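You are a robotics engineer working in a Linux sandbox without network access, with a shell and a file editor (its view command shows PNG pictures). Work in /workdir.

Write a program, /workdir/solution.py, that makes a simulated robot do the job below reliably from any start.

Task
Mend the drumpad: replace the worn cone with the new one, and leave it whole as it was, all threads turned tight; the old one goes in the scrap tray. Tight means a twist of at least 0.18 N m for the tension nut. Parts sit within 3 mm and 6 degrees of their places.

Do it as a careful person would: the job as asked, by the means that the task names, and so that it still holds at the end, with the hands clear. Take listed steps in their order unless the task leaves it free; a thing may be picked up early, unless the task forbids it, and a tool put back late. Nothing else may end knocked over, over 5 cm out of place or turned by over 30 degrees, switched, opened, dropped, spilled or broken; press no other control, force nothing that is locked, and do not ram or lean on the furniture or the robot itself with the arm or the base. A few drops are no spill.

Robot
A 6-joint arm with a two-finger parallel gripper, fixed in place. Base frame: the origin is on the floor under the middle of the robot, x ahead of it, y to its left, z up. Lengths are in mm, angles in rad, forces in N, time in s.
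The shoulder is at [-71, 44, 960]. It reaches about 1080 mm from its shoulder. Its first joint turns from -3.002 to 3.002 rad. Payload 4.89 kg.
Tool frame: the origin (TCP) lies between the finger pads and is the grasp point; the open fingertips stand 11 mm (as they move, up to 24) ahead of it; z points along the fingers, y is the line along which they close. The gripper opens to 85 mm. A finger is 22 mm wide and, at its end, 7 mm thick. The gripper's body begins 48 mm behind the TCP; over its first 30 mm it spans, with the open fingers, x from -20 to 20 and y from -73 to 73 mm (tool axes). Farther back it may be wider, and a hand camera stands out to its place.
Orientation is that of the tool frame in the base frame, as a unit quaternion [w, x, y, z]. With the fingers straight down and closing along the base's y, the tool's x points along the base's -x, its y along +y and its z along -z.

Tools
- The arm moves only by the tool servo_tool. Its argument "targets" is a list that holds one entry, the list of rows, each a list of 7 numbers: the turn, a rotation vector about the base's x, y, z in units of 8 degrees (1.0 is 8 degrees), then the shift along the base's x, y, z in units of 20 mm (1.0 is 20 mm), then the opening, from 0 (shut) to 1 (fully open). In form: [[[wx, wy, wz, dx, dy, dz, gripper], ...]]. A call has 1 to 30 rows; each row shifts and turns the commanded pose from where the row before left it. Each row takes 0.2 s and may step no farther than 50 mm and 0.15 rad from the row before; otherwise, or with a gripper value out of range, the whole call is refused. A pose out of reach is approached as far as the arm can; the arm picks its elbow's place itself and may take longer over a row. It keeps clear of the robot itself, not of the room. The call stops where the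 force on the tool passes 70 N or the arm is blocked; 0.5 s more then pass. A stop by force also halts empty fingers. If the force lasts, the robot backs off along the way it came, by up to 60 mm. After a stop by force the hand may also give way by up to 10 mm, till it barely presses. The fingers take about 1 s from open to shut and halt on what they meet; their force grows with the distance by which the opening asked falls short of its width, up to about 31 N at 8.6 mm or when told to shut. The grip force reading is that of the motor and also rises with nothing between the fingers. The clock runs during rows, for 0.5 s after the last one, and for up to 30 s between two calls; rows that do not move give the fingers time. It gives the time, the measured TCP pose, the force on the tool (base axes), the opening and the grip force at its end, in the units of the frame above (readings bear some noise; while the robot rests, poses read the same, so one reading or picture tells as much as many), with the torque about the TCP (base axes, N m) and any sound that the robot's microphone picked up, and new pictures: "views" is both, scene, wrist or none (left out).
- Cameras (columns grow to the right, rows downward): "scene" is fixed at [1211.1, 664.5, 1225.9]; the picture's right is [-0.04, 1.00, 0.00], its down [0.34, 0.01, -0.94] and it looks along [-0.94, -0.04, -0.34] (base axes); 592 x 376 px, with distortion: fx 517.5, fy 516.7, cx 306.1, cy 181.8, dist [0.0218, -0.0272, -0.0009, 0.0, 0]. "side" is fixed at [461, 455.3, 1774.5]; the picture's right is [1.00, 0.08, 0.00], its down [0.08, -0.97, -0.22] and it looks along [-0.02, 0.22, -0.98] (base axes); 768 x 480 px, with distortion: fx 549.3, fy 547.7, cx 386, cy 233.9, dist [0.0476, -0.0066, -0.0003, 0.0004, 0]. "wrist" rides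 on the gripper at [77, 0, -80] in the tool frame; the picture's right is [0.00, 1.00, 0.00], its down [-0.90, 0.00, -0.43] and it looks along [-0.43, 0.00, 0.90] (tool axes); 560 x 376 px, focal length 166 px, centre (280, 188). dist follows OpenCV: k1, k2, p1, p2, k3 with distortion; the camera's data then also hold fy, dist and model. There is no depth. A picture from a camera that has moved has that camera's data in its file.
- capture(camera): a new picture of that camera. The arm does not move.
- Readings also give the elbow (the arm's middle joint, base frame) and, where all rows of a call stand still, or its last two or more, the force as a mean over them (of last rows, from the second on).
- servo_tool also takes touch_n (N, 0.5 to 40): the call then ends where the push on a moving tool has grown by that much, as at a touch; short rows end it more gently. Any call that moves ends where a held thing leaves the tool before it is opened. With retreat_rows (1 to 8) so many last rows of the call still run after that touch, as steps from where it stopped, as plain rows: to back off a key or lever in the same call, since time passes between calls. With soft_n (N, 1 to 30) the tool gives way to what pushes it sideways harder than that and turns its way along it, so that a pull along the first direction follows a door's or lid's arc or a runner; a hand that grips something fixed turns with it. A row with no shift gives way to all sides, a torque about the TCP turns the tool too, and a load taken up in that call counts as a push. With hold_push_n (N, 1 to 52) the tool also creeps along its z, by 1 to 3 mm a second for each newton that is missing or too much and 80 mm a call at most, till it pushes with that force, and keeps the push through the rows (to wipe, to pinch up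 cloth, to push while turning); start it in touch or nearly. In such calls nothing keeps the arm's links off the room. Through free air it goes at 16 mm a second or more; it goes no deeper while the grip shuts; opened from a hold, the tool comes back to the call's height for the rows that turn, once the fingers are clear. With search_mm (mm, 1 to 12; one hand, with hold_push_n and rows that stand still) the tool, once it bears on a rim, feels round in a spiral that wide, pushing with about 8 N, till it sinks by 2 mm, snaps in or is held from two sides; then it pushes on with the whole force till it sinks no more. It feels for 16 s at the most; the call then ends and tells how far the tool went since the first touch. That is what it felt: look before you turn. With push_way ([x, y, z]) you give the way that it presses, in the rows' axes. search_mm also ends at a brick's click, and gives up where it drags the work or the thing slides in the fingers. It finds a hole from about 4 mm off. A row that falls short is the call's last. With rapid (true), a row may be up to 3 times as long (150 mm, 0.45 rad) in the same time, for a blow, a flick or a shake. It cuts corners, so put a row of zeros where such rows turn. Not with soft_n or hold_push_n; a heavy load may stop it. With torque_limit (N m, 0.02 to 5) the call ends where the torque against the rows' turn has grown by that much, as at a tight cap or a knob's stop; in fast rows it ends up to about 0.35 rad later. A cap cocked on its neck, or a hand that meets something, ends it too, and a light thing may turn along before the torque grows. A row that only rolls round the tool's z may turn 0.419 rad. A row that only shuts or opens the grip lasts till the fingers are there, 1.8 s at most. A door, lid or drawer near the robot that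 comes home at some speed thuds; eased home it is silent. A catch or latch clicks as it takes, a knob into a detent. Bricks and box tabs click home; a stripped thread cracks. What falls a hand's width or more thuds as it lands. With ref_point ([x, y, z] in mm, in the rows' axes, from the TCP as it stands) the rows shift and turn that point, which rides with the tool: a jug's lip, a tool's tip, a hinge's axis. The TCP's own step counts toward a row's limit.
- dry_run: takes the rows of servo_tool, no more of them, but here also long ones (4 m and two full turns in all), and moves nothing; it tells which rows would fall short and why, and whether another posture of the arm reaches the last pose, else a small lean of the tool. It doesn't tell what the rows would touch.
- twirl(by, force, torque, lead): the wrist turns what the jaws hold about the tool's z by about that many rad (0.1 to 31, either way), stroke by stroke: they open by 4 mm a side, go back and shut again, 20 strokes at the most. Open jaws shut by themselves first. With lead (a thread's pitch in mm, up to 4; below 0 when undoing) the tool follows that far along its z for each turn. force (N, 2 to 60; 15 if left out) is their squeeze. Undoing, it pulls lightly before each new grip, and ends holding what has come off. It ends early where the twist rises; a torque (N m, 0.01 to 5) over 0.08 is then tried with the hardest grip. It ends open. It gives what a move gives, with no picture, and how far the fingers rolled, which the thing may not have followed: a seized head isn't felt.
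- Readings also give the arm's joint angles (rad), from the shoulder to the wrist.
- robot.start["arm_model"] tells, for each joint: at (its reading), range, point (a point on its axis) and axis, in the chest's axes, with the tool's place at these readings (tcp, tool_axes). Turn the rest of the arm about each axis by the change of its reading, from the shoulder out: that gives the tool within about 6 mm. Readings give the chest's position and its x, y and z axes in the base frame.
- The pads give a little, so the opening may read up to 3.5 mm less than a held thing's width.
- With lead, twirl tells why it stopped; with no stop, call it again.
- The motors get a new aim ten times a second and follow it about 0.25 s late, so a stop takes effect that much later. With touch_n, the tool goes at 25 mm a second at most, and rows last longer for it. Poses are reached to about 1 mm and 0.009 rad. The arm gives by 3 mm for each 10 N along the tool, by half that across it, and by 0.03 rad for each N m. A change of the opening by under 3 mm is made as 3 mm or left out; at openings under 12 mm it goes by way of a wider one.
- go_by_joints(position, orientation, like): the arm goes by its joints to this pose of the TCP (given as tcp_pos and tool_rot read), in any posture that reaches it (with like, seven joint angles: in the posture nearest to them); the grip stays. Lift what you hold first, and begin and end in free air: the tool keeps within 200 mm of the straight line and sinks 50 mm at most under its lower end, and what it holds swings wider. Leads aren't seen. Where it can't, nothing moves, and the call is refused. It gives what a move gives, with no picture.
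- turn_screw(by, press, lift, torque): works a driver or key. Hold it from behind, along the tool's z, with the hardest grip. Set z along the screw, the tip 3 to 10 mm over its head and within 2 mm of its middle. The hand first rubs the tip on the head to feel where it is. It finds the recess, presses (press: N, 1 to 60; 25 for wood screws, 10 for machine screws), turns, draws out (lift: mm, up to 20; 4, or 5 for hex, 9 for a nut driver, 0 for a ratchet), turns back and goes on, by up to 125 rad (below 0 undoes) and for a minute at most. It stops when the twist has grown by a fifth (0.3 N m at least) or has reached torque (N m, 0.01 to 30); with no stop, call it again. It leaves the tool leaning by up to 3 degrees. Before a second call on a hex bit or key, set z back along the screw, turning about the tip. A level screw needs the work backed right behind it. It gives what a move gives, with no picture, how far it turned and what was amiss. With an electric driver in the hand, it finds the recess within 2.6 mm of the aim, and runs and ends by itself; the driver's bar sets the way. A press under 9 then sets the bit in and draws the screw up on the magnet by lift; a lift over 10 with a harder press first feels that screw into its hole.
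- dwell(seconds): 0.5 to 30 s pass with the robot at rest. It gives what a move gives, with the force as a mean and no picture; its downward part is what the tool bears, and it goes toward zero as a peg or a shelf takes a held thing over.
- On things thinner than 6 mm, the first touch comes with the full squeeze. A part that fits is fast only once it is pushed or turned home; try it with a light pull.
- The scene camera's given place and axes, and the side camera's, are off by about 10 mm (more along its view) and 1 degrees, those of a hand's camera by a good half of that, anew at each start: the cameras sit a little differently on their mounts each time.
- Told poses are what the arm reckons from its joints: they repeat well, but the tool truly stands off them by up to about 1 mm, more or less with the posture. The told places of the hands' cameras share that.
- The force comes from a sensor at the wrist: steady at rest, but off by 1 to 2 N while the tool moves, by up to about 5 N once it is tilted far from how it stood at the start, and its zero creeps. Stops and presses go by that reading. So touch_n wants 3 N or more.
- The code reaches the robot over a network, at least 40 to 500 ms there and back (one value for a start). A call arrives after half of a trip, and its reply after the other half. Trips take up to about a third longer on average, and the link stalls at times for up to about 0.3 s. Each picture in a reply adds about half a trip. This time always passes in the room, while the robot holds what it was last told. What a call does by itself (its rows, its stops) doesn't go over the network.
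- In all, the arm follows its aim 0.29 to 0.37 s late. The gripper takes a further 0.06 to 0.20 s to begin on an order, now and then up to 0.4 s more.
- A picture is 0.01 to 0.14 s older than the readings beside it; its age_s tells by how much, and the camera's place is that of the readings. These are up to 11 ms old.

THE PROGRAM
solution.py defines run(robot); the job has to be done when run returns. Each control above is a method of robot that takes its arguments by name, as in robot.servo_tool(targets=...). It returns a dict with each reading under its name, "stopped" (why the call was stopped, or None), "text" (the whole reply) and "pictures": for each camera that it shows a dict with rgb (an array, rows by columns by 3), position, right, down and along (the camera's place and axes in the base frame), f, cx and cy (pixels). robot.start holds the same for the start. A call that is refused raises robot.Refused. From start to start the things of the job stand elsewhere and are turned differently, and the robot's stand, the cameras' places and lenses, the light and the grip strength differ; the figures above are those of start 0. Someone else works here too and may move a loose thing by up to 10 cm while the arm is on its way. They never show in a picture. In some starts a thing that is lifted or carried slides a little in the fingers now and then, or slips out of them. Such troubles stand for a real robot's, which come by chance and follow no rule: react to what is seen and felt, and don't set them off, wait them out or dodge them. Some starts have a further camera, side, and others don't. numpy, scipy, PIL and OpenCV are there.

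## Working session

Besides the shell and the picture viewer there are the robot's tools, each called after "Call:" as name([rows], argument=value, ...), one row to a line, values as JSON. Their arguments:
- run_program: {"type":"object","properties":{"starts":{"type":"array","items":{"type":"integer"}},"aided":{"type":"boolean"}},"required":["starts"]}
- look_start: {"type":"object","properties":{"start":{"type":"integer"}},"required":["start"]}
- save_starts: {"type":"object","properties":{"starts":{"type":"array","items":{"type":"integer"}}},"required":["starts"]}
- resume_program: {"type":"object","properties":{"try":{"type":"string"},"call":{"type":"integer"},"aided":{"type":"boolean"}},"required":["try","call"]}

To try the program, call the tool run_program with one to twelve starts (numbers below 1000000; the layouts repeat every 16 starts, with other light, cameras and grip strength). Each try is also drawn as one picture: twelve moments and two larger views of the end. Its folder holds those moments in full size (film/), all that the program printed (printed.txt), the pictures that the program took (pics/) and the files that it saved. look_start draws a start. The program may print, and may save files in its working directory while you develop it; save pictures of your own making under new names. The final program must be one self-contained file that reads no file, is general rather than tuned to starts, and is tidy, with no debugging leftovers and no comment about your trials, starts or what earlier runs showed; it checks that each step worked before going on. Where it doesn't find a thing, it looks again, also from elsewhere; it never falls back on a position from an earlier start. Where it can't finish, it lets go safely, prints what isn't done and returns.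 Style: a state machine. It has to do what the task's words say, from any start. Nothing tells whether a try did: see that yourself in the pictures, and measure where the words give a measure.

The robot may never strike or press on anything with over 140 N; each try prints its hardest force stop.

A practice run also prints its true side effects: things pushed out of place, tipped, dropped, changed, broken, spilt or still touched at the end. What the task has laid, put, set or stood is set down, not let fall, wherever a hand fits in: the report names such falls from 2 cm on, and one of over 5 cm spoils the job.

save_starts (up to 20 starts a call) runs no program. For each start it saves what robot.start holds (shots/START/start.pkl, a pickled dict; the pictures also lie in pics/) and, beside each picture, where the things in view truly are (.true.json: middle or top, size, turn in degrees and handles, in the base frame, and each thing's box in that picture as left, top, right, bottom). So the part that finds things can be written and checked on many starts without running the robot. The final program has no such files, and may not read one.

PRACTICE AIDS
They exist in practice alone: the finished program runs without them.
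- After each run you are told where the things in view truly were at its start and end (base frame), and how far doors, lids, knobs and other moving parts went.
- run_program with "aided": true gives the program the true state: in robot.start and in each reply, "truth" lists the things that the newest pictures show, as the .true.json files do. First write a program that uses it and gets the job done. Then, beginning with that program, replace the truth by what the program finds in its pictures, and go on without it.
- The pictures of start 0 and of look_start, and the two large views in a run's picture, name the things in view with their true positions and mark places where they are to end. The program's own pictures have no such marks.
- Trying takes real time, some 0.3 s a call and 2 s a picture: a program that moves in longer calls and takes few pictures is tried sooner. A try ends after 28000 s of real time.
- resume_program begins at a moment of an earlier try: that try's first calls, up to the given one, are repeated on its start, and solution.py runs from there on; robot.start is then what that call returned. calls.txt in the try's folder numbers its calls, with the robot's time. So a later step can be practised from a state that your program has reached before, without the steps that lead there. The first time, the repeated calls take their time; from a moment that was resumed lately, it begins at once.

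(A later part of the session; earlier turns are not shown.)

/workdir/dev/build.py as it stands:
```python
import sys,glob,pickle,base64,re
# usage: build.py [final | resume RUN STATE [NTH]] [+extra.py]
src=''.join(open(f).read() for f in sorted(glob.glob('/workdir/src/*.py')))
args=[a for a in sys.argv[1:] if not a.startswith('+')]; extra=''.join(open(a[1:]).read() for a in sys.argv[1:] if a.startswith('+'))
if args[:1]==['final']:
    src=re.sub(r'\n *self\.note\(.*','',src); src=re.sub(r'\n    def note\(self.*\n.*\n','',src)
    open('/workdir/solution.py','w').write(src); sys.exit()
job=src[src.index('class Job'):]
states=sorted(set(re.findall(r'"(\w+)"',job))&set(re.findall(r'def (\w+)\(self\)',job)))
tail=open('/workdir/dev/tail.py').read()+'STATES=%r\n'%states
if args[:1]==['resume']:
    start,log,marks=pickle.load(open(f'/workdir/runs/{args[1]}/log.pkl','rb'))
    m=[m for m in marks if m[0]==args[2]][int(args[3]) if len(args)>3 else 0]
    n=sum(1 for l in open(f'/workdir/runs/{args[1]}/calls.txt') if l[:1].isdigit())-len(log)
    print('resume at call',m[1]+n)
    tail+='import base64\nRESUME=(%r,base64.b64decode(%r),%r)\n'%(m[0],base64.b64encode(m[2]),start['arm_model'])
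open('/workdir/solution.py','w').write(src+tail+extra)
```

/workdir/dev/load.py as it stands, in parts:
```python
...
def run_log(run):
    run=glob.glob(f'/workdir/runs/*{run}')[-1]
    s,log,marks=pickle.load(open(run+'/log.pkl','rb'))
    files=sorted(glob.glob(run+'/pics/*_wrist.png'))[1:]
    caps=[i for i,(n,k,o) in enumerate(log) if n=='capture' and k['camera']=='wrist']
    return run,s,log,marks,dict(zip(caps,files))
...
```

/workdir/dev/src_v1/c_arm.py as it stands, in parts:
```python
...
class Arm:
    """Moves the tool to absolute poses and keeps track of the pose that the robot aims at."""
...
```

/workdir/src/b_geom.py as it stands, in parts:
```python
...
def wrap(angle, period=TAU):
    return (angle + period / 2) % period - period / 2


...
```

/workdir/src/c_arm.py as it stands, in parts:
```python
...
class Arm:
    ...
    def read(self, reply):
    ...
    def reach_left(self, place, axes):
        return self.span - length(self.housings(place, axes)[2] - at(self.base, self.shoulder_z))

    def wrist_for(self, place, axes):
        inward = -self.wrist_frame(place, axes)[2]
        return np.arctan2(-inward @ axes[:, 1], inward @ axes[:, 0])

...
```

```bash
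                self.note("lead", rough.name, rough.middle, rough.tilt, score)
                if score > thing.CLEAR / 2:
                    place = bench.floor(rough.middle) if isinstance(thing, Piece) else bench.point(rough.middle)
                    found, score = rough.recognised(self.look_round(place, TRAVEL_HEIGHT, (-2.1, 0.0, 2.1)), place, 15)
                    self.note("close", found.middle, found.tilt, found.way, score)
                    if score > thing.CLEAR and not bench.taken(found):
                        return self.found(found)
        raise Trouble("the %s is nowhere to be seen" % thing.name)

    def take_stock(self):
        """Checks that the loose things on the table are still where they were left."""
        bench = self.bench
        loose = [thing for thing in bench.things.values() if length(thing.middle[:2] - bench.centre) > SHELL_RADIUS and thing.name not in self.turns]
        views = self.look_round(np.mean([thing.middle for thing in loose], axis=0), SEARCH_HEIGHT)
        for thing in loose:
            if not self.confirm(thing, views, 5):
                self.lose(thing)
        return self.done()

    # ------------------------------------------------------------ keeping track

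    def lose(self, thing):
        self.bench.remove(thing.name)
        self.turns.pop(thing.name, None)
        self.missing[thing.name] = thing
        return "choose"

    def found(self, thing):
        del self.missing[thing.name]
        self.bench.put(thing)
        self.just_found = thing.name
        return "choose"

    def done(self):
        del self.errands[0]
        return "choose"

    def scrapped(self):
        return self.bench.things["tray"].contains(self.bench.things["worn cone"].middle)

    def choose(self):
        if self.missing:
            return "search"
        if not self.errands:
            if self.scrapped():
                return "withdraw"
            self.errands.append(("worn cone", "scrap_cone"))
        name, delivery = self.errands[0]
        if self.held or name == "bench":
            return delivery
        if name == "head":
            return "make_room" if delivery == "park_head" else "take_head"
        if name in self.turns:
            return "undo_nut" if delivery == "put_aside" else "drive_nut"
        if delivery == "scrap_cone" and self.scrapped():
            return self.done()
        if self.bench.things[name].resting_tilt() and delivery != "put_aside":
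            self.errands.insert(0, (name, "put_aside"))
        return "take_piece"

    # ------------------------------------------------------------ loose nuts and cones

    def grips(self, piece, best_lean=None):
        """Poses of the hand that can take a piece, each with its merit and with the piece as the hand sees it."""
        arm, bench = self.arm, self.bench
        height, between_pads, _, leans = piece.HOLDS[piece.resting_tilt()]
        leans = (best_lean, *leans) if best_lean else leans
        in_cup = length(piece.middle[:2] - bench.centre) < 5 and piece.middle[2] < bench.table + HEAD_FOOT
        target = piece.point(height) + UP * (4.5 if in_cup else 0.0)
        headings = piece.way + np.array([np.pi, 0.0]) if piece.lies() else arm.heading_for(target, np.arange(-14, 15) * 0.2)
        for lean, (index, heading) in product(leans, enumerate(headings)):
            backward = piece.lies() and index > 0
            axes = leaning(heading, lean)
            place = target - axes @ between_pads
            if not (backward and lean < -0.4) and arm.reaches(place, axes, 45):
                room = self.room(place, axes, piece.OPENING, (piece.name, "cup") if in_cup else (piece.name,))
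                merit = min(room, 14) - 14 * abs(lean - leans[0]) - 5 * backward - 0.2 * abs(arm.wrist_for(place, axes) - arm.wrist)
                if room > -3:
                    way = piece.way if piece.lies() else heading
                    yield merit, place, axes, piece.posed(piece.middle, turn(UP * (way - piece.way)) @ piece.axes)

    def take_piece(self):
        arm, (name, delivery) = self.arm, self.errands[0]
        grips = list(self.grips(self.bench.things[name], self.stroke(name)[0] if delivery == "start_nut" else None))
        if not grips:
            raise Trouble("the hand has no room at the %s" % name)
        merit, place, axes, piece = max(grips, key=lambda grip: grip[0])
        self.note("grip", name, merit, lean_of(axes), piece.tilt)
        above = piece.points()[:, 2].max() + 6 - (place + hand_points(piece.OPENING) @ axes.T)[:, 2].min()
        arm.opening = piece.OPENING
        self.travel(place + UP * above, axes)
        arm.settle(place + UP * above, axes, 1.0)
        if name != self.just_found:
            seen = self.confirm(piece, [self.view()], 4)
            if not seen:
                return self.lose(piece)
            place, piece = place + (seen.middle - piece.middle) / 2, piece.posed((seen.middle + piece.middle) / 2, piece.axes)
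        self.just_found = None
        self.lower(place, axes, above)
        arm.grip(piece.SQUEEZE)
        if not arm.holds() or abs(arm.width - piece.HOLDS[piece.resting_tilt()][2]) > 4.5:
            raise Trouble("the grip on the %s reads %.1f mm" % (name, arm.width))
        self.hold(piece.posed(piece.middle - arm.axes[:, 1] * ((piece.middle - arm.place) @ arm.axes[:, 1]), piece.axes))
        arm.move(arm.aim + UP * 14, step=7.0)
        self.check_grip()
        return delivery

    def ways_to_put(self, place, tilt, least_room, skip=()):
        """Poses in which the held piece can be let go at a place, the best first."""
        ways = []
        for way in all_round(30):
            load = self.held.resting(place, tilt, way)
            pose = self.hand_for(load)
            room = self.room(*pose, self.held.OPENING, skip) if self.arm.reaches(*pose, 50) else -np.inf
            if room > least_room:
                ways.append((0.5 * abs(self.arm.wrist_for(*pose) - self.arm.wrist) - min(room, 16), load))
        return [load for _, load in sorted(ways, key=lambda way: way[0])]

    def upright_at(self, place, skip=()):
        ways = self.ways_to_put(place, 0.0, -3, skip)
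        if not ways:
            raise Trouble("the hand has no room to put the %s" % self.held.name)
        return ways[0]

    def spot_aside(self):
        """The pose in which to let the held piece go on the table, and the pose in which it comes to rest there.

        The piece ends upright if this grip allows it, and else so that the next grip gets further.
        """
        bench, piece = self.bench, self.held
        places, gaps = bench.spots(18, 32)
        cost = length(places - self.arm.place[:2]) / 8 - np.minimum(gaps, 36) - np.minimum(bench.inset(places), 70) / 3
        if ("head", "park_head") in self.errands:
            self.head_aside = self.head_aside or self.plan_head()
            cost += 100 * (length(places - self.head_aside.middle[:2]) < 150)
        for tilt in [tilt for tilt in piece.LET_GO_TILTS if tilt < piece.tilt - 0.3] + [piece.resting_tilt()]:
            if self.over_table(*self.hand_for(piece.resting(bench.point(bench.centre), tilt)), piece.OPENING) > 8:
                for xy in places[np.argsort(cost)][:300:2]:
                    for load in self.ways_to_put(bench.point(xy), tilt, 8)[:6]:
                        at_rest = load.resting(bench.point(xy), load.resting_tilt(), load.way)
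                        if not load.resting_tilt() or any(grip[0] > 9 for grip in self.grips(at_rest)):
                            return load, at_rest
        raise Trouble("the table has no room for the %s" % piece.name)

    def put_aside(self):
        load, at_rest = self.spot_aside()
        self.note("aside", load.name, (load.middle[:2] - self.bench.centre) @ self.bench.frame, load.tilt, lean_of(self.hand_for(load)[1]))
        self.carry(load, 28.0)
        self.set_down(load, 16.0, 8.0)
        self.release(at_rest, load.OPENING, 45.0)
        seen = self.confirm(at_rest, [self.view()], 8)
        if seen:
            self.bench.put(seen)
        else:
            self.lose(at_rest)
        return "choose" if at_rest.resting_tilt() else self.done()

    def scrap_cone(self):
        tray = self.bench.things["tray"]
        load = self.upright_at(tray.middle + UP * TRAY_FLOOR)
        self.carry(load, 60.0)
        if not self.confirm(tray, [self.view()], 5) and self.just_found != "tray":
            return self.lose(tray)
        self.just_found = None
        if self.set_down(load, 34.0, 8.0) > 16:
            raise Trouble("something is in the cone's way")
        self.release(load, load.OPENING, 55.0)
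        return self.done() if self.confirm(load, [self.view()], 8) else self.lose(load)

    def seat_cone(self):
        arm, bench = self.arm, self.bench
        load = self.upright_at(bench.point(bench.centre, CUP_FLOOR), ("cup",))
        self.carry(load, 40.0)
        for offset in ((0, 0), *(2.0 * unit(load.way + all_round(4)[[0, 2, 1, 3]]))):
            if self.set_down(load.posed(load.middle + at(offset, 0.0), load.axes), 18.0, 6.0) < 6:
                break
            arm.move(arm.aim + UP * 8)
        else:
            raise Trouble("the cone does not go into its cup")
        self.release(load, load.OPENING, 42.0)
        tip = load.point(2 * load.half)
        arm.opening = 0.0
        self.travel(tip + UP * 45, attitude(arm.heading_for(tip, arm.wrist)))
        high_by = self.feel_top(tip, 12.0) - tip[2]
        self.note("cone top", high_by)
        if abs(high_by) > 2.5:
            raise Trouble("the cone does not sit in its cup")
        return self.done()

    # ------------------------------------------------------------ nuts on their studs

    def turning_pose(self, name, lean, wrist):
        place = self.bench.point(self.bench.studs[name], TURNING_HEIGHT)
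        return place, leaning(self.arm.heading_for(place, wrist), lean)

    def stroke(self, name, leans=(0.0, 0.14, 0.2, 0.28, 0.36)):
        """The lean and the range of the last joint with which a nut is turned fastest."""
        wrists, plans = np.arange(-20, 21) * 0.1425, []
        for lean in leans:
            poses = [self.turning_pose(name, lean, wrist) for wrist in wrists]
            fine = [self.arm.reaches(*pose, 16) and self.room(*pose, TURNING_OPENING, (name, "head", "shell")) > 9 for pose in poses]
            for (run,) in ndimage.find_objects(ndimage.label(fine)[0]):
                low, high = wrists[run][[0, -1]]
                plans.append(((high - low) / (3 + (high - low) * (2.8 if lean else 1.0)) - 0.1 * abs(lean), lean, low, high))
        if not plans or max(plans)[0] < 0.1:
            raise Trouble("the hand can't turn at the %s" % name)
        return max(plans)[1:]

    def reach_nut(self, name, lean, wrist):
        """Puts the open fingers round a nut, with the last joint at an angle."""
        arm = self.arm
        place, axes = self.turning_pose(name, lean, wrist)
        if length(arm.place - place) < 8 and abs(lean_of(arm.axes) - lean) < 0.04:
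            if not arm.roll(wrist - arm.wrist, place[2] - arm.aim[2], first=[arm.grip_row(TURNING_OPENING)]):
                raise Trouble("the hand can't turn back")
            arm.trust_reading()
            if length((arm.place - place) * (1, 1, 0.4)) > 0.6 or length(split(arm.axes)[1] - split(axes)[1]) > 0.012:
                arm.settle(place, axes)
        else:
            arm.grip(max(arm.width, TURNING_OPENING))
            arm.opening = TURNING_OPENING
            self.travel(arm.within_reach(place + UP * 30, axes, 2.0), axes)
            self.lower(place, axes, 20.0 + self.turns[name] * PITCH)

    def twist_nut(self, name, wrist, torque_limit):
        """Grips a nut and turns it along its thread until the last joint is at an angle; says whether it went all the way."""
        arm, start = self.arm, self.arm.wrist
        first = [arm.grip_row(0.0)] + [arm.row(-UP * 0.8)] * int(wrist > start)
        ran = arm.roll(wrist - start, (start - wrist) / TAU * PITCH, first=first, torque_limit=torque_limit)
        if abs(arm.width - 2 * NUT_RADIUS) > 3:
            raise Trouble("the grip on the %s reads %.1f mm" % (name, arm.width))
        self.turns[name] += (start - arm.wrist) / TAU
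        return ran

    def undo_nut(self):
        arm, name = self.arm, self.errands[0][0]
        lean, low, high = self.stroke(name)
        self.note("stroke", name, lean, low, high)
        while self.turns[name] * PITCH < 2.2 * THREAD_LENGTH:
            self.reach_nut(name, lean, high)
            if not self.twist_nut(name, low, 1.0):
                raise Trouble("the %s does not turn" % name)
            z = arm.place[2]
            if self.turns[name] * PITCH > THREAD_LENGTH - 0.1 and not arm.feel(z + 6, 6.0, 1.2):
                self.hold(self.bench.on_stud(name, THREAD_LENGTH + arm.place[2] - z))
                arm.feel(z + 16, 12.0, 2.5)
                self.check_grip()
                return "put_aside"
        raise Trouble("the %s does not come off" % name)

    def start_nut(self):
        arm, name = self.arm, self.held.name
        lean = round(lean_of(self.hand_for(self.held)[1]), 2)
        lean, low, high = self.stroke(name, (lean if abs(lean) > 0.05 else 0.0,))
        axes = self.turning_pose(name, lean, low)[1]
        load = self.bench.on_stud(name, THREAD_LENGTH)
        load = load.posed(load.middle, axes @ self.grasp[1])
        self.carry(load, 24.0)
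        self.note("in hand", self.confirm(self.load_at(arm.place, arm.axes), [self.view()], 6) is not None)
        if self.set_down(load, 16.0, 5.0) > 4:
            arm.send([arm.row()] * 5, hold_push_n=8, search_mm=4, push_way=(-UP).tolist())
            self.note("searched", arm.place - self.hand_for(load)[0])
            self.check_grip()
            if arm.place[2] - self.hand_for(load)[0][2] > 4:
                raise Trouble("the %s does not find its stud" % name)
        self.held, self.turns[name] = None, THREAD_LENGTH / PITCH
        self.bench.put(load)
        self.twist_nut(name, min(arm.wrist + 1.3, high), 0.1)
        return "drive_nut"

    def drive_nut(self):
        name = self.errands[0][0]
        lean, low, high = self.stroke(name)
        while self.turns[name] > -2.5:
            self.reach_nut(name, lean, low)
            if not self.twist_nut(name, high, 0.1):
                self.note("seated", self.turns[name], self.arm.twist)
                if self.turns[name] < 1:
                    return "tighten_nut"
                print("The %s binds before its seat and comes off again." % name)
                self.errands.insert(0, (name, "put_aside"))
                return "choose"
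        raise Trouble("the %s does not reach its seat" % name)

    def tighten_nut(self):
        arm, name = self.arm, self.errands[0][0]
        lean, low, high = self.stroke(name)
        self.reach_nut(name, lean, np.clip(arm.wrist - 0.3, low, max(low, high - 1.2)))
        arm.rest()
        idle, start = arm.twist, arm.wrist
        arm.grip(0.0)
        while abs(arm.twist - idle) < TIGHT:
            if arm.wrist > min(start + 1.2, high):
                self.turns[name] -= (arm.wrist - start) / TAU
                return "drive_nut"
            if not arm.roll(np.clip((TIGHT + 0.03 - abs(arm.twist - idle)) / 1.3, 0.04, 0.14), pace=0.07):
                raise Trouble("the hand is stopped at the %s" % name)
            self.note("twist", arm.wrist, arm.twist - idle)
        self.turns[name] = 0.0
        self.release(self.bench.on_stud(name, 0.0), TURNING_OPENING, 22.0)
        return self.done()

    # ------------------------------------------------------------ the hoop and the head

    def pinch_room(self, head, pinch, skip=()):
        place, axes = head.pinch_pose(pinch)
        if abs(self.arm.wrist_for(place, axes)) > 2.7 or not self.arm.reaches(place, axes, self.bench.table + TRAVEL_HEIGHT - place[2]):
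            return -np.inf
        return self.room(place, axes, PINCH_OPENING, ("head", *self.turns, *skip))

    def best_pinch(self, head):
        """The place on the hoop at which the hand has room both where the head is and on the drum."""
        def merit(pinch):
            spare = self.arm.reach_left(*self.bench.whole_head.pinch_pose(pinch))
            return min(self.pinch_room(head, pinch), self.pinch_room(self.bench.whole_head, pinch), 8) + spare / 100

        pinch = max(product(range(3), (-1, 1)), key=merit)
        if merit(pinch) < 0:
            raise Trouble("the hand has no room at the hoop")
        return pinch

    def plan_head(self):
        """The pose in which the head is laid aside: at a free place, or else at one that small pieces can be cleared from."""
        bench = self.bench
        pinch = self.pinch if self.held and self.held.name == "head" else self.best_pinch(bench.things["head"])
        for skip in (("head",), ("head", "new cone", *NUTS)):
            places, gaps = bench.spots(HOOP_RADIUS, 50, skip)
            cost = length(places - bench.centre) / 15 - np.minimum(gaps, 25) - np.minimum(bench.inset(places), 105) / 4
            for xy, change in product(places[np.argsort(cost)], sorted(np.arange(-12, 12) * TAU / 24, key=abs)):
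                head = Head("head", bench.point(xy, MESH_HEIGHT - HEAD_FOOT), bench.back + change)
                if self.pinch_room(head, pinch, skip) > 12 and bench.gaps(head.ears(), skip).min() > 22:
                    return head
        raise Trouble("the table has no room for the head")

    def make_room(self):
        self.head_aside = self.plan_head()
        in_way = [name for name, thing in self.bench.things.items()
                  if isinstance(thing, Piece) and cdist(thing.points(), self.head_aside.points())[:, :].min() < 4]
        self.note("head aside", (self.head_aside.middle[:2] - self.bench.centre) @ self.bench.frame, str(in_way))
        self.errands[:0] = [(name, "put_aside") for name in in_way]
        return "choose" if in_way else "take_head"

    def see_held_head(self):
        """Measures how hoop and head hang in the hand."""
        arm, views = self.arm, [self.view()]
        load, pads = self.load_at(arm.place, arm.axes), arm.place + arm.axes[:, 2] * 18
        sags = [turn(arm.axes @ (x, y, 0.0)) for x in np.arange(-6, 7) * 0.03 for y in (-0.1, -0.05, 0.0, 0.05, 0.1)]
        rough = max((load.posed(pads + sag @ (load.middle - pads), sag @ load.axes) for sag in sags), key=lambda head: head.match(views)[0])
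        seen, support = rough.fitted(views, [4, 4, 4, 0.06, 0.06, 0.02], 0.08)
        self.note("held head", seen.middle - load.middle, turn_between(load.axes, rough.axes), turn_between(load.axes, seen.axes), support, seen.match(views))
        if support < seen.CLEAR:
            raise Trouble("the head is not clearly seen in the hand")
        self.hold(seen)

    def take_head(self):
        arm, head = self.arm, self.bench.things["head"]
        self.pinch = self.best_pinch(head)
        place, axes = head.pinch_pose(self.pinch)
        arm.opening = PINCH_OPENING
        self.travel(place + UP * 24, axes)
        views = [self.view()]
        seen, support = head.adjusted(views, 8, 1.0)[0].fitted(views, [4, 4, 0.3, 0.003, 0.003, 0.1], 0.15)
        self.note("head seen", seen.middle - head.middle, seen.way - head.way, support, seen.match(views))
        if support < head.CLEAR:
            return self.lose(head)
        place, axes = seen.pinch_pose(self.pinch)
        self.lower(place, axes, 16.0)
        arm.grip(0.0)
        if not 7.8 < arm.width < 12.5:
            raise Trouble("the grip on the hoop and the head reads %.1f mm" % arm.width)
        self.hold(seen)
        if arm.feel(place[2] + 36, 14.0, 3.0):
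            raise Trouble("the hoop sticks")
        self.check_grip()
        self.see_held_head()
        arm.move(*self.hand_for(Head("head", seen.middle + UP * 42, seen.way)), step=6.0)
        self.see_held_head()
        return self.errands[0][1]

    def park_head(self):
        load = self.plan_head()
        self.carry(load, 30.0)
        if self.set_down(load, 22.0, 14.0) > 14:
            raise Trouble("something is in the head's way")
        self.release(load, PINCH_OPENING, 30.0)
        views = [self.view()]
        seen, support = load.adjusted(views, 12, 1.0)[0].fitted(views, [4, 4, 0.3, 0.003, 0.003, 0.1], 0.15)
        self.note("head seen", seen.middle - load.middle, seen.way - load.way, support, seen.match(views))
        if support < seen.CLEAR:
            self.lose(load)
        else:
            self.bench.put(seen)
        return self.done()

    def fit_head(self):
        arm, seat = self.arm, self.bench.whole_head
        for _ in range(3):
            self.carry(seat, 42.0)
            self.see_held_head()
            if self.set_down(seat, 27.0, 6.0) < 3:
                break
        else:
            raise Trouble("the hoop does not go on")
        self.release(seat, PINCH_OPENING, 30.0)
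        seen, support = seat.fitted([self.look_from(seat.middle, TRAVEL_HEIGHT, arm.wrist)], [4, 4, 4, 0.05, 0.05, 0.02], 0.08)
        self.note("head seated", seen.middle - seat.middle, turn_between(seat.axes, seen.axes), support)
        if support < seat.CLEAR:
            return self.lose(seat)
        if length(seen.middle - seat.middle) > 3.5 or length(turn_between(seat.axes, seen.axes)) > 0.045:
            self.bench.put(seen)
            return "take_head"
        return self.done()

    # ------------------------------------------------------------ trouble and the end

    def free_hand(self):
        """Opens the fingers unless they carry something, and backs off upward."""
        arm = self.arm
        arm.rest()
        if not (self.held and arm.holds()):
            arm.grip(min(max(arm.width + 14, arm.opening), 85.0))
        arm.feel(arm.place[2] + 28, 15.0, 4.0)

    def recover(self):
        arm, held = self.arm, self.held
        if held and arm.holds() and self.errands[0][1] in ("put_aside", "park_head"):
            self.bench.shun(self.load_at(arm.place, arm.axes).middle)
        self.free_hand()
        if self.bench is None:
            return "find_drum"
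        if held and arm.holds():
            errand = held.name, "park_head" if held.name == "head" else "put_aside"
            self.errands[:0] = [errand] * (self.errands[0] != errand)
        elif held:
            self.lose(self.load_at(arm.place, arm.axes))
            self.held = None
        elif not self.missing and self.errands and self.errands[0][0] in self.bench.things:
            self.lose(self.bench.things[self.errands[0][0]])
        return "choose"

    def give_up(self):
        """Sets down what the hand holds on whatever is under it, and backs off."""
        if self.held and self.arm.holds():
            self.arm.feel(self.bench.table + 15, 4.0, 3.0)
        self.held = None
        self.free_hand()

    def withdraw(self):
        self.look_from(self.bench.beside(-60, -80), SAFE_HEIGHT, 0.0)
        print("The drumpad is mended.")

    def note(self, *what):
        print(*what)

    def work(self, state="find_drum"):
        troubles = 0
        for _ in range(MOST_STEPS):
            try:
                state = getattr(self, state)()
            except (Trouble, ValueError, self.robot.Refused) as trouble:
                print("Trouble in %s: %s." % (state, trouble))
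                state, troubles = "recover", troubles + 1
            if state is None:
                return
            if troubles > MOST_TROUBLES:
                break
        print("Not done:", "; ".join("%s (%s)" % (delivery.replace("_", " "), name) for name, delivery in self.errands))
        with suppress(Trouble, self.robot.Refused):
            self.give_up()


def run(robot):
    Job(robot).work()
EOF
python - <<'EOF'
import re
def sub(f,a,b):
    s=open(f).read(); assert s.count(a)==1,(f,a,s.count(a)); open(f,'w').write(s.replace(a,b))
sub('src/a_head.py','from copy import copy','from contextlib import suppress\nfrom copy import copy')
sub('src/a_head.py','MOST_TROUBLES = 16','MOST_TROUBLES, MOST_STEPS = 16, 400')
open('src/b_geom.py','a').write('''

def lean_of(axes):
    return np.arctan2(-axes[2, 0], -axes[2, 2])
''')
sub('src/f_things.py','        self.supports = [fit.support(k) for k in range(10)]\n','')
sub('src/f_things.py','colour, CLEAR = "red", 0.3','colour, CLEAR, FAINT = "red", 0.3, 0.25')
sub('src/f_things.py','''    def posts(self):
        rim = self.middle + closed_ring(PINCH_RADIUS, HOOP_TOP - MESH_HEIGHT) @ self.axes.T
        ears = self.middle + at(STUD_CIRCLE * unit(THIRDS), 0.0) @ self.axes.T
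''','''    def ears(self):
        return self.middle + at(STUD_CIRCLE * unit(THIRDS), 0.0) @ self.axes.T

    def posts(self):
        rim, ears = self.middle + closed_ring(PINCH_RADIUS, HOOP_TOP - MESH_HEIGHT) @ self.axes.T, self.ears()
''')
sub('src/g_bench.py','''    def point(self, xy, height=0.0):''','''    def shun(self, xy):
        """Keeps things from being put at a place again."""
        self.posts["shunned"] = np.vstack([self.posts.get("shunned", np.empty((0, 4))), posts(xy[:2], 10, self.table + 5)])

    def taken(self, thing):
        """Whether another thing of the same kind is known to be at a thing's place."""
        return any(type(other) is type(thing) and length(other.middle - thing.middle) < 18 for other in self.things.values())

    def on_stud(self, name, rise):
        return Nut(name).resting(self.point(self.studs[name], NUT_TOP - NUT_LENGTH + rise))

    def in_cup(self, cone):
        return cone.resting(self.point(self.centre, CUP_FLOOR))

    def point(self, xy, height=0.0):''')
sub('src/h_job.py','''        in_way = [name for name, thing in self.bench.things.items()
                  if isinstance(thing, Piece) and cdist(thing.points(), self.head_aside.points())[:, :].min() < 4]
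''','''        in_way = [name for name, thing in self.bench.things.items() if isinstance(thing, Piece) and self.head_aside.covers(thing)]
''')
sub('src/f_things.py','''    def fitted(self, views, spread, ear_span):''','''    def covers(self, thing):
        own = self.posts()
        return (cdist(thing.points()[:, :2], own[:, :2]) - own[:, 2]).min() < 3

    def fitted(self, views, spread, ear_span):''')
EOF
cat > dev/tail.py <<'EOF'


# ---- development only
import pickle, traceback, io, sys as _sys
np.set_printoptions(suppress=True, precision=3, linewidth=220)
class Recorder:
    def __init__(s, robot): s._r=robot; s.Refused=robot.Refused; s.start=robot.start; s.log=[]
    def __getattr__(s, name):
        f=getattr(s._r,name)
        def call(**k):
            o=f(**k)
            s.log.append((name,k,{a:(b if a!='pictures' else {c:{e:g for e,g in d.items() if e!='rgb'} for c,d in b.items()}) for a,b in o.items()}))
            return o
        return call
class _P(pickle.Pickler):
    def persistent_id(s,o): return o.__name__ if isinstance(o,type) and o in (Bench,Nut,Cone,Tray,Head) else None
class _U(pickle.Unpickler):
    def persistent_load(s,n): return globals()[n]
def _plain(o):
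    if isinstance(o,(Thing,Bench)): return ('@obj',type(o).__name__,_plain(o.__dict__))
    if isinstance(o,dict): return {k:_plain(v) for k,v in o.items()}
    return o
def _fancy(o):
    if isinstance(o,tuple) and len(o)==3 and isinstance(o[0],str) and o[0]=='@obj':
        c=globals()[o[1]]; x=c.__new__(c); x.__dict__.update(_fancy(o[2])); return x
    if isinstance(o,dict): return {k:_fancy(v) for k,v in o.items()}
    return o
def snapshot(job):
    d={k:v for k,v in job.__dict__.items() if k not in ('robot','arm','first_view') and not callable(v)}
    return pickle.dumps((_plain(d),None,{k:v for k,v in job.arm.__dict__.items() if k not in('robot','reply')}))
def restore(job,blob):
    d,b,a=pickle.loads(blob); job.__dict__.update(_fancy(d)); job.arm.__dict__.update(a)
RESUME=None
def HOOK(job): pass
def run(robot):
    rec=Recorder(robot); marks=[]; lines=[]
    if RESUME and 'arm_model' not in rec.start: rec.start=dict(rec.start,arm_model=RESUME[2])
    job=Job(rec)
    def note(*what):
        lines.append('%4.0f #%d '%(job.arm.reply['clock'],len(rec.log))+' '.join(str(np.round(w,3)) if not isinstance(w,(str,bool,np.bool_,type(None))) else str(w) for w in what))
    job.note=note
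    if RESUME: restore(job,RESUME[1])
    HOOK(job)
    for name in STATES:
        def wrapped(name=name,f=getattr(job,name)):
            if name!='choose': marks.append((name,len(rec.log),snapshot(job))); note('>',name,job.errands[0][0] if job.errands else '')
            try: return f()
            except Trouble as e: note('!!',name,repr(e)); raise
            except Exception as e: note('!!!',name,traceback.format_exc()); raise
        setattr(job,name,wrapped)
    try:
        job.work(*RESUME[:1]) if RESUME else job.work()
    finally:
        pickle.dump((dict(rec.start,pictures={}),rec.log,marks),open('log.pkl','wb')); open('notes.txt','w').write('\n'.join(lines)+'\n')
EOF
python - <<'EOF'
s=open('/workdir/dev/tail.py').read()
a=s.index('class _P('); b=s.index('def _plain')
open('/workdir/dev/tail.py','w').write(s[:a]+s[b:])
EOF
cat > dev/plan.py <<'EOF'
exec(open('/workdir/dev/load.py').read())
import sys
FOOT={0:170,1:163,2:156,3:184,4:175,5:168,6:149,7:135,8:161,9:168,10:138,11:157,12:165,13:129,14:150,15:177}
class R: pass
def make(i):
    s=pickle.load(open(f'/workdir/shots/{i}/start.pkl','rb')); T=start_truth(i)+start_truth(i+16)+start_truth(i+32); c,yaw=true_drum(T)
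    for f in glob.glob(f'/workdir/runs/*_start{i}/views.pkl'):
        for v in pickle.load(open(f,'rb')): T+=v[4]
    r=R(); r.start=s; j=Job(r); b=j.bench=Bench.__new__(Bench); j.note=lambda *a:None
    b.centre,b.table,b.back,b.foot,b.slant,b.left,b.front,b.right=c,740.,yaw+np.pi/2,FOOT[i],0.,295,200,378
    b.build()
    for t in (b.whole_head,b.in_cup(Cone('worn cone','ochre')),*(b.on_stud(n,0.) for n in NUTS)): b.put(t)
    t=[t for t in T if t['name']=='scrap tray'][0]; b.put(Tray('tray',b.point(np.array((t.get('centre') or t['top'])[:2])),np.radians(t['yaw'])))
    b.put(Cone('new cone','blue').resting(b.point(np.array([t for t in T if t['name']=='new cone'][0]['centre'][:2]))))
    return j
def put_hand(j,p,ax):
    a=j.arm; a.place=a.aim=np.array(p); a.axes=a.aim_axes=ax; a.wrist=a.wrist_for(p,ax)
def fake(j):
    j.tops=[]
    def follow(poses):
        j.tops.append(max(p[2] for p,a in poses)-740)
        for p,ax in poses:
            if j.arm.reach_left(p,ax)<1 or abs(j.arm.wrist_for(p,ax))>3: print('   !! bad pose',j.arm.reach_left(p,ax),j.arm.wrist_for(p,ax)); break
        put_hand(j,*poses[-1])
    j.arm.follow=follow; j.arm.holds=lambda:True
def take(j,name,lean=None):
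    m,p,ax,pc=max(j.grips(j.bench.things[name],lean),key=lambda g:g[0]); j.arm.opening=j.arm.width=pc.OPENING
    j.travel(p+UP*30,ax); put_hand(j,p,ax); j.hold(pc); put_hand(j,p+UP*14,ax); j.arm.width=26; j.arm.opening=0
    return f'[{m:.0f} {lean_of(ax):.2f}]'
def drop(j,load,rest=None,above=28):
    j.carry(load,above); p,ax=j.hand_for(load); put_hand(j,p+UP*45,ax); j.held=None; j.bench.put(rest or load); return f'^{j.tops[-1]:.0f}'
def draw(j,label_,hands=()):
    b=j.bench
    im=np.full((330,470,3),255,np.uint8); px=lambda p:tuple(np.round(((np.asarray(p)[:2]-b.centre)@b.frame*(1,-1)+(310,200))*0.72).astype(int))
    cv2.rectangle(im,(11,int((200-b.foot)*.72)),(500,288),(0,0,0))
    for n,P in b.posts.items():
        for q in P: cv2.circle(im,px(q),int(q[2]*.72),{'tr':(255,0,0),'ne':(0,0,255)}.get(n[:2],(90,90,90)),1)
    for (p,ax),o in hands:
        for q in p+hand_points(o)@ax.T:
            if q[2]<p[2]+100: cv2.circle(im,px(q),1,(0,160,0),-1)
    return label(im,label_)
def to_parked(j):
    b=j.bench; L=lambda p:np.round((p[:2]-b.centre)@b.frame); out=''
    for n in NUTS:
        st=j.stroke(n); p,ax=j.turning_pose(n,st[0],st[1]); put_hand(j,p,ax); j.hold(b.on_stud(n,6.)); put_hand(j,p+UP*16,ax); j.arm.width=26; j.arm.opening=0
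        load,rest=j.spot_aside(); out+=f' {np.array(st)} {L(load.middle)}'+drop(j,load); j.done()
    j.done()
    while j.make_room()=='choose':
        n=j.errands[0][0]; out+=' CLEAR '+n+take(j,n); load,rest=j.spot_aside(); out+=f'{L(load.middle)}'+drop(j,load); j.done()
    j.pinch=j.best_pinch(b.whole_head); p,ax=b.whole_head.pinch_pose(j.pinch); put_hand(j,p,ax); j.hold(b.whole_head); put_hand(j,p+UP*42,ax); j.arm.width=10
    h=j.plan_head(); out+=f'\n    head {L(h.middle)} {np.degrees(wrap(h.way-b.back)):.0f} {j.pinch}'+drop(j,h); j.done()
    return out
if __name__=='__main__':
  ims=[]
  for i in range(16):
    t0=time.time(); j=make(i); b=j.bench; fake(j); out=f'{i}:'
    try:
        out+=to_parked(j); h=b.things['head']
        ims.append(draw(j,i,[(h.pinch_pose(j.pinch),30)]))
        out+=' worn'+take(j,'worn cone')+drop(j,j.upright_at(b.things['tray'].middle+UP*4),above=60)
        out+=' new'+take(j,'new cone')+drop(j,j.upright_at(b.point(b.centre,21),('cup',)),above=40)
        j.pinch=j.best_pinch(h); p,ax=h.pinch_pose(j.pinch); j.travel(p+UP*24,ax); put_hand(j,p,ax); j.hold(h); put_hand(j,p+UP*42,ax); j.arm.width=10; j.arm.opening=0; out+=f' {j.pinch}'+drop(j,b.whole_head,above=42)
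        for n in NUTS[::-1]:
            out+=' '+take(j,n,j.stroke(n)[0]); lean=round(lean_of(j.hand_for(j.held)[1]),2); lean,lo,hi=j.stroke(n,(lean,)); ld=b.on_stud(n,6.); ld=ld.posed(ld.middle,j.turning_pose(n,lean,lo)[1]@j.grasp[1]); out+=drop(j,ld,b.on_stud(n,0.),24); j.turns[n]=0
    except Trouble as e: out+=' TROUBLE '+str(e)
    print(out,'%.1fs'%(time.time()-t0))
  sheet(ims,4)
EOF
python dev/plan.py
```

```text
0: [ 0.   -2.85  2.85] [-106.  106.]^140 [ 0.   -2.85  2.85] [-141.   14.]^140 [ 0.   -2.85  2.85] [ 64. 120.]^140
    head [198. -99.] 0 (1, 1)^130 worn[14 -0.00]^130 new[14 -0.00]^110 (1, 1)^130 [14 -0.00]^140 [14 -0.00]^140 [14 -0.00]^140 3.0s
1: [ 0.   -2.85  2.85] [-150.  100.]^140 [ 0.   -2.85  2.85] [ -90. -120.]^140 [ 0.28 -1.42  1.14] [ 80. 110.]^140
    head [ 160. -140.] 0 (1, 1)^130 worn[14 -0.00]^110 new[9 -0.35]^110 (1, 1)^130 [10 0.28]^140 [14 -0.00]^140 [14 -0.00]^140 4.9s
2: [ 0.   -2.85  2.85] [-99.  99.]^140 [ 0.   -2.85  2.85] [ -99. -113.]^140 [ 0.   -2.85  2.85] [  99. -113.]^140
    head [191.  21.] 60 (1, 1)^130 worn[14 -0.00]^110 new[14 -0.00]^110 (1, 1)^130 [14 -0.00]^140 [14 -0.00]^140 [14 -0.00]^140 1.8s
3: [ 0.   -2.85  2.85] [-57. 127.]^140 [ 0.   -2.85  2.85] [ -92. -120.]^140 [ 0.   -2.85  2.85] [  35. -163.]^140
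    head [ 184. -127.] 0 (1, 1)^130 worn[14 -0.00]^130 new[14 -0.00]^110 (1, 1)^130 [14 -0.00]^140 [14 -0.00]^140 [14 -0.00]^140 4.3s
4: [ 0.   -2.85  2.85] [-85. 113.]^140 [ 0.   -2.85  2.85] [ -92. -120.]^140 [ 0.   -2.85  2.85] [  85. -127.]^140
    head [212. -42.] 30 (1, 1)^130 worn[14 -0.00]^110 new[14 -0.00]^110 (1, 1)^130 [14 -0.00]^140 [14 -0.00]^140 [14 -0.00]^140 2.1s
5: [ 0.   -2.85  2.85] [-92. 106.]^140 [ 0.   -2.85  2.85] [-134.   49.]^140 [ 0.   -2.85  2.85] [  99. -113.]^140
    head [191.  21.] 60 (1, 1)^130 worn[14 -0.00]^130 new[14 -0.00]^110 (1, 1)^130 [14 -0.00]^140 [14 -0.00]^140 [14 -0.00]^140 2.0s
6: [ 0.   -2.85  2.85] [-113.   85.]^140 [ 0.   -2.85  2.85] [-141.   -0.]^140 [ 0.   -2.85  2.85] [  99. -113.]^140
    head [191.  21.] 60 (1, 1)^130 worn[14 -0.00]^130 new[14 -0.00]^110 (1, 1)^130 [14 -0.00]^140 [14 -0.00]^140 [14 -0.00]^140 1.9s
7: [ 0.   -2.85  2.85] [-127.   71.]^140 [ 0.   -2.85  2.85] [-205.  -78.]^140 [ 0.   -2.85  2.85] [  35. -163.]^140
    head [ 184. -127.] 0 (1, 1)^130 worn[14 -0.00]^130 new[14 -0.00]^110 (1, 1)^130 [14 -0.00]^140 [14 -0.00]^140 [14 -0.00]^140 3.6s
8: [ 0.   -2.85  2.85] [ 71. 113.]^140 [ 0.   -2.85  2.85] [-148.   21.]^140 [ 0.   -2.85  2.85] [  99. -113.]^140
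    head [191.  21.] -45 (1, 1)^130 worn[14 -0.00]^130 new[14 -0.00]^110 (1, 1)^130 [14 -0.00]^140 [14 -0.00]^140 [14 -0.00]^140 2.0s
9: [ 0.   -2.85  2.85] [-92. 106.]^140 [ 0.   -2.85  2.85] [ -99. -113.]^140 [ 0.   -2.85  2.85] [ 71. 113.]^140
    head [198. -99.] 0 (1, 1)^130 worn[14 -0.00]^130 new[14 -0.00]^110 (1, 1)^130 [14 -0.00]^140 [14 -0.00]^140 [14 -0.00]^140 3.1s
10: [ 0.2  -1.57  1.28] [-120.   78.]^140 [ 0.   -2.85  2.85] [-141.   -0.]^140 [ 0.28 -1.42  1.14] [ -85. -141.]^140 CLEAR new cone[14 -0.00][  21. -163.]^80
    head [ 177. -134.] 15 (1, 1)^130 worn[14 -0.00]^130 new[14 -0.00]^110 (1, 1)^130 [14 0.28]^140 [14 -0.00]^140 [13 0.20]^140 6.6s
11: [ 0.   -2.85  2.85] [-148.   92.]^140 [ 0.   -2.85  2.85] [ -99. -113.]^140 [ 0.   -2.85  2.85] [  99. -113.]^140
    head [191.  21.] 60 (1, 1)^130 worn[14 -0.00]^110 new[14 -0.00]^110 (1, 1)^130 [14 -0.00]^140 [14 -0.00]^140 [14 -0.00]^140 1.9s
12: [ 0.   -2.85  2.85] [-92. 106.]^140 [ 0.   -2.85  2.85] [-134.   35.]^140 [ 0.   -2.85  2.85] [  35. -163.]^140
    head [ 184. -127.] 0 (1, 1)^130 worn[14 -0.00]^130 new[14 -0.00]^110 (1, 1)^130 [14 -0.00]^140 [14 -0.00]^140 [14 -0.00]^140 4.0s
13: [ 0.   -2.85  2.85] [-99.  85.]^140 [ 0.   -2.85  2.85] [-148.  -92.]^140 [ 0.   -2.85  2.85] [  99. -113.]^140
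    head [198.   0.] 45 (1, 1)^130 worn[14 -0.00]^110 new[12 -0.00]^110 (1, 1)^130 [14 -0.00]^140 [14 -0.00]^140 [12 -0.00]^140 1.9s
14: [ 0.   -2.85  2.85] [-110.   90.]^140 [ 0.   -2.85  2.85] [ -90. -120.]^140 [ 0.   -2.85  2.85] [  50. -160.]^140
    head [ 200. -140.] 0 (1, 1)^130 worn[14 -0.00]^130 new[3 0.22]^120 (1, 1)^130 [14 -0.00]^140 [14 -0.00]^140 [14 -0.00]^140 3.6s
15: [ 0.   -2.85  2.85] [ 80. 120.]^140 [ 0.   -2.85  2.85] [-150.   10.]^140 [ 0.   -2.85  2.85] [  90. -120.]^140
    head [200.   0.] 45 (1, 1)^130 worn[14 -0.00]^130 new[13 -0.00]^110 (1, 1)^130 [14 -0.00]^140 [14 -0.00]^140 [14 -0.00]^140 2.0s
```

View /workdir/v/a.png

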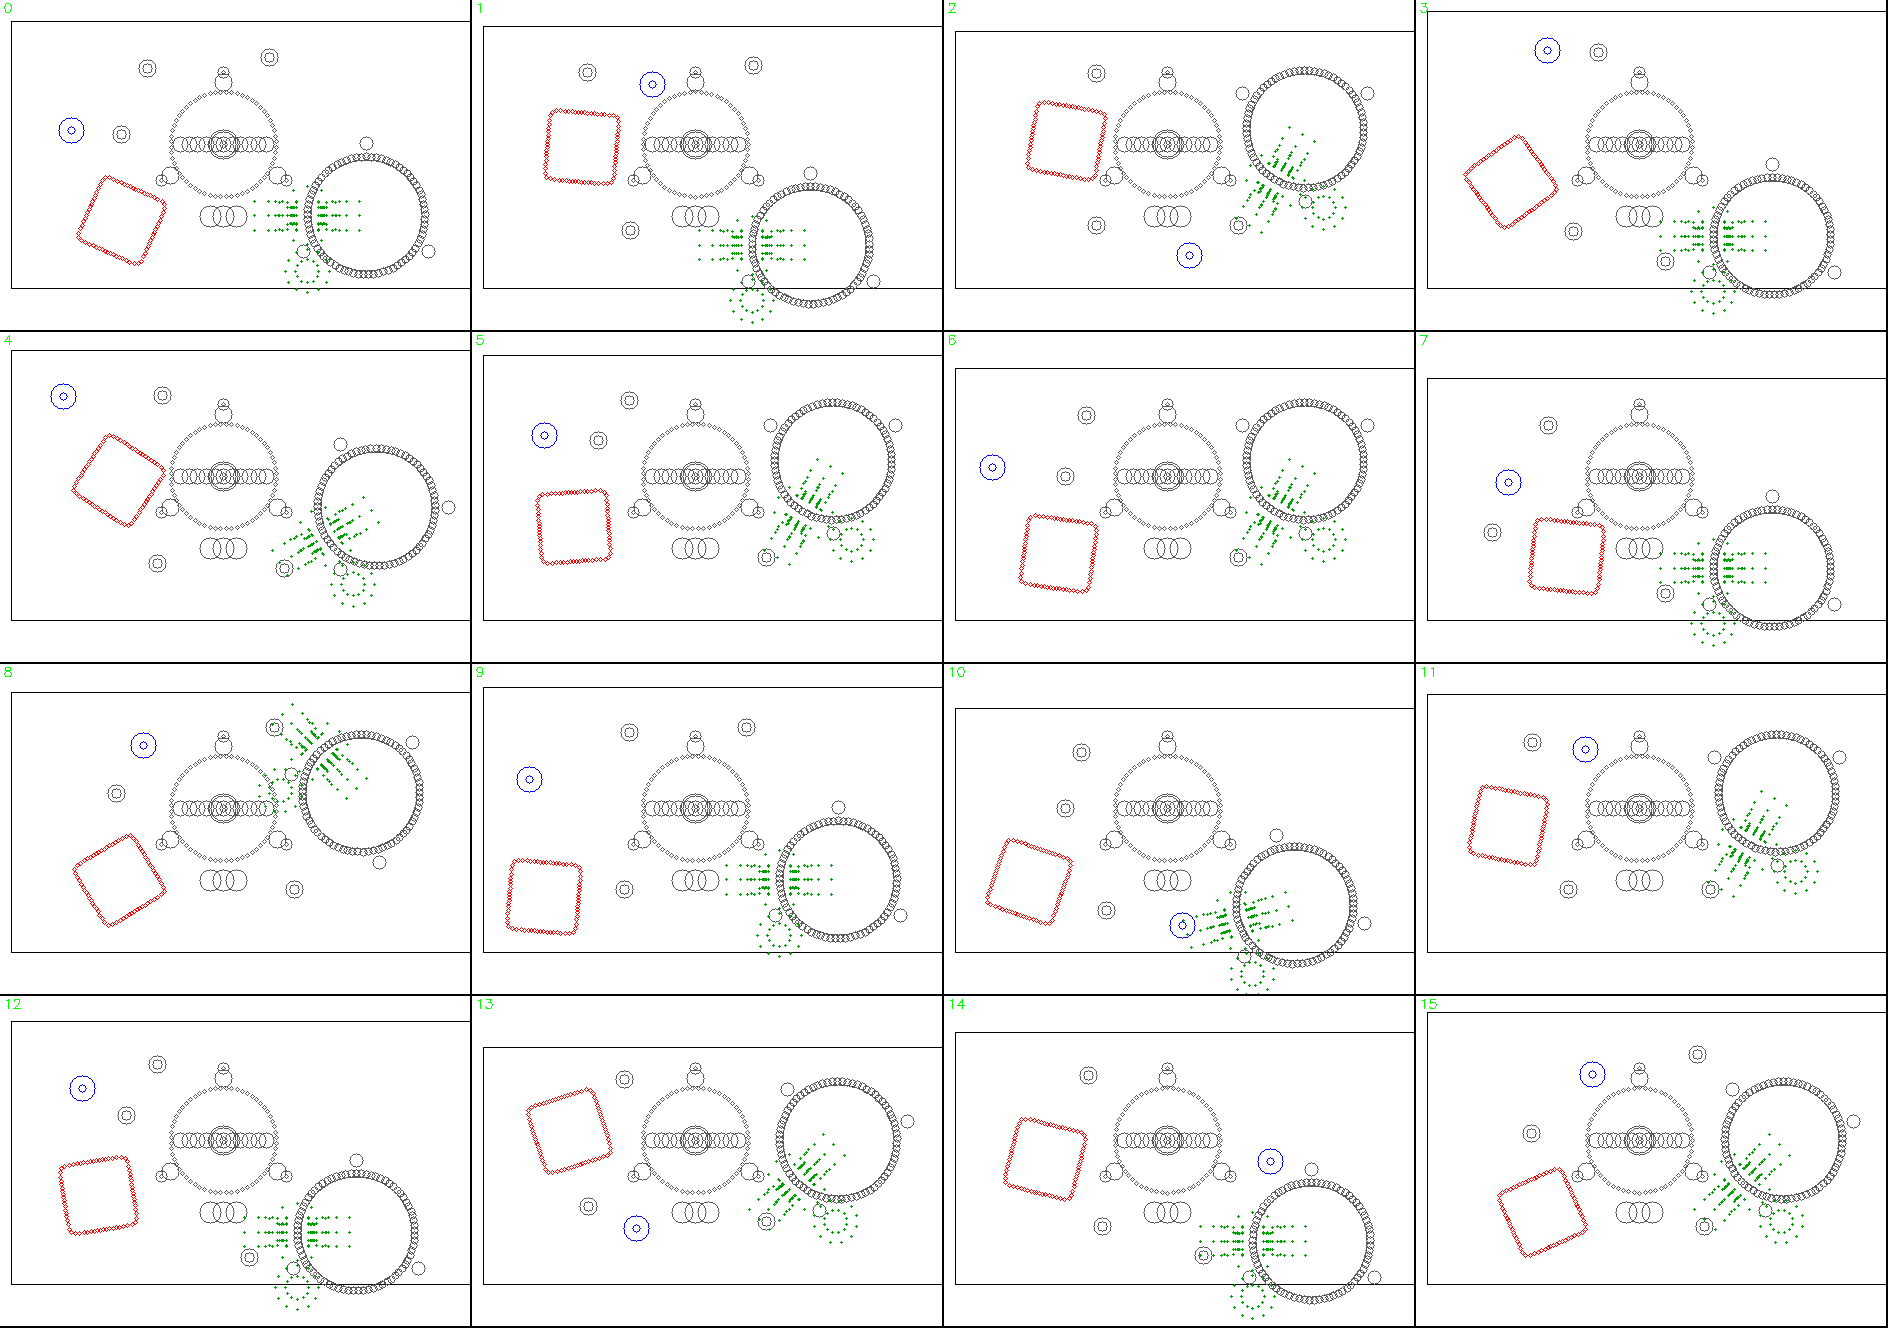

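```bash
cd /workdir && cat > dev/t10.py <<'EOF'
exec(open('/workdir/dev/load.py').read())
class Rr: pass
for run in ('015_start49','015_start50','015_start62'):
    R=run_log(run); r=Rr(); r.start=R[1]; a=Arm(r); e=[];rl=[]
    for n,k,o in R[2]:
        if 'tcp_pos' in o:
            a.read(o); e.append(wrap(a.wrist_for(a.place,a.axes)-a.wrist)); rl.append((a.reach_left(a.place,a.axes),o['joint angles'][3]))
    rl=np.array(sorted(rl)); print(run,np.abs(e).max(),np.abs(e).mean(),rl[:3].tolist())
EOF
python dev/t10.py
```

```text
015_start49 0.0027347490451132828 0.0008578180705787267 [[2.5417716315344023, 0.161], [3.999525062038515, 0.206], [4.191598882618223, 0.209]]
015_start50 0.0026136041389799303 0.0008428751711986766 [[24.14442134815249, 0.49], [27.191316089387215, 0.517], [28.819333232414124, 0.534]]
015_start62 0.003522331262840517 0.0007301299340624348 [[27.555648553905257, 0.518], [27.771535575731264, 0.52], [28.964805629076864, 0.532]]
```

```bash
cd /workdir && python dev/build.py && python -c "import ast;ast.parse(open('solution.py').read())" && tail -2 solution.py
```

```text
        pickle.dump((dict(rec.start,pictures={}),rec.log,marks),open('log.pkl','wb')); open('notes.txt','w').write('\n'.join(lines)+'\n')
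STATES=['choose', 'drive_nut', 'find_drum', 'fit_head', 'make_room', 'measure_drum', 'park_head', 'put_aside', 'recover', 'scrap_cone', 'search', 'seat_cone', 'start_nut', 'take_head', 'take_piece', 'take_stock', 'tighten_nut', 'undo_nut', 'withdraw']
```

Call:
run_program(starts=[74,79], aided=true)

```text
start 74: the program ran to its end; ended at 1260 s after 467 calls; force stops 0; side effects: none; picture: runs/016_start74/film.png
truly, at the start (base frame, mm): new cone middle [483.0, 805.0, 758.0], turned 89.0 degrees; mesh head middle [329.0, 823.0, 800.0], turned 45.0 degrees; drum hoop middle [321.0, 831.0, 806.0], turned 45.0 degrees; tension nut middle [259.0, 894.0, 817.0], turned 45.0 degrees; tension nut middle [303.0, 727.0, 817.0], turned 45.0 degrees; tension nut middle [426.0, 849.0, 817.0], turned 45.0 degrees; scrap tray top [266.0, 615.0, 744.0], turned 26.0 degrees; scrap tray middle [266.0, 615.0, 755.0], turned 26.0 degrees
truly, at the end (base frame, mm): new cone middle [330.0, 823.0, 779.0], turned 79.0 degrees; mesh head middle [328.0, 822.0, 800.0], turned 45.0 degrees; drum hoop middle [321.0, 831.0, 806.0], turned 45.0 degrees; tension nut middle [259.0, 894.0, 817.0], turned 54.0 degrees; tension nut middle [303.0, 727.0, 817.0], turned -23.0 degrees; tension nut middle [426.0, 849.0, 817.0], turned 153.0 degrees; worn cone middle [266.0, 615.0, 762.0], turned -49.0 degrees; scrap tray top [266.0, 615.0, 744.0], turned 26.0 degrees; scrap tray middle [266.0, 615.0, 755.0], turned 26.0 degrees; leaflet middle [185.0, 1013.0, 873.0], turned 44.0 degrees
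Trouble in take_piece: a move ended early: stopped in row 2: the held thing left the tool; the commanded pose is now the measured one.
The drumpad is mended.

start 79: the program ran to its end; ended at 810 s after 346 calls; force stops 0; side effects: none; picture: runs/016_start79/film.png
truly, at the start (base frame, mm): new cone middle [700.0, 441.0, 758.0], turned -36.0 degrees; mesh head middle [765.0, 349.0, 800.0], turned 0.0 degrees; drum hoop middle [765.0, 360.0, 806.0], turned 0.0 degrees; tension nut middle [765.0, 449.0, 817.0], turned 0.0 degrees; tension nut middle [678.0, 299.0, 817.0], turned 0.0 degrees; tension nut middle [852.0, 299.0, 817.0], turned 0.0 degrees; scrap tray top [630.0, 249.0, 744.0], turned -66.0 degrees; scrap tray middle [630.0, 249.0, 755.0], turned -66.0 degrees
truly, at the end (base frame, mm): new cone middle [765.0, 350.0, 779.0], turned 9.0 degrees; mesh head middle [764.0, 349.0, 800.0], turned 0.0 degrees; drum hoop middle [765.0, 360.0, 806.0], turned -1.0 degrees; tension nut middle [765.0, 449.0, 818.0], turned -41.0 degrees; tension nut middle [678.0, 299.0, 817.0], turned -62.0 degrees; tension nut middle [852.0, 299.0, 817.0], turned 152.0 degrees; worn cone middle [632.0, 248.0, 762.0], turned -65.0 degrees; scrap tray top [630.0, 249.0, 744.0], turned -66.0 degrees; leaflet middle [686.0, 620.0, 873.0], turned 2.0 degrees; scrap tray middle [630.0, 249.0, 755.0], turned -66.0 degrees
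Trouble in tighten_nut: the hand can't turn back.
Trouble in drive_nut: 1.0011764705882353 is not a number from 0 to 1.
Trouble in recover: 1.0011764705882353 is not a number from 0 to 1.
Trouble in recover: 1.0011764705882353 is not a number from 0 to 1.
Trouble in recover: 1.0011764705882353 is not a number from 0 to 1.
Trouble in recover: 1.0011764705882353 is not a number from 0 to 1.
Trouble in recover: 1.0011764705882353 is not a number from 0 to 1.
Trouble in recover: 1.0011764705882353 is not a number from 0 to 1.
Trouble in recover: 1.0011764705882353 is not a number from 0 to 1.
Trouble in recover: 1.0011764705882353 is not a number from 0 to 1.
Trouble in recover: 1.0011764705882353 is not a number from 0 to 1.
Trouble in recover: 1.0011764705882353 is not a number from 0 to 1.
Trouble in recover: 1.0011764705882353 is not a number from 0 to 1.
Trouble in recover: 1.0011764705882353 is not a number from 0 to 1.
Trouble in recover: 1.0011764705882353 is not a number from 0 to 1.
Trouble in recover: 1.0011764705882353 is not a number from 0 to 1.
Trouble in recover: 1.0011764705882353 is not a number from 0 to 1.
Not done: start nut (first nut); take stock (bench)
```

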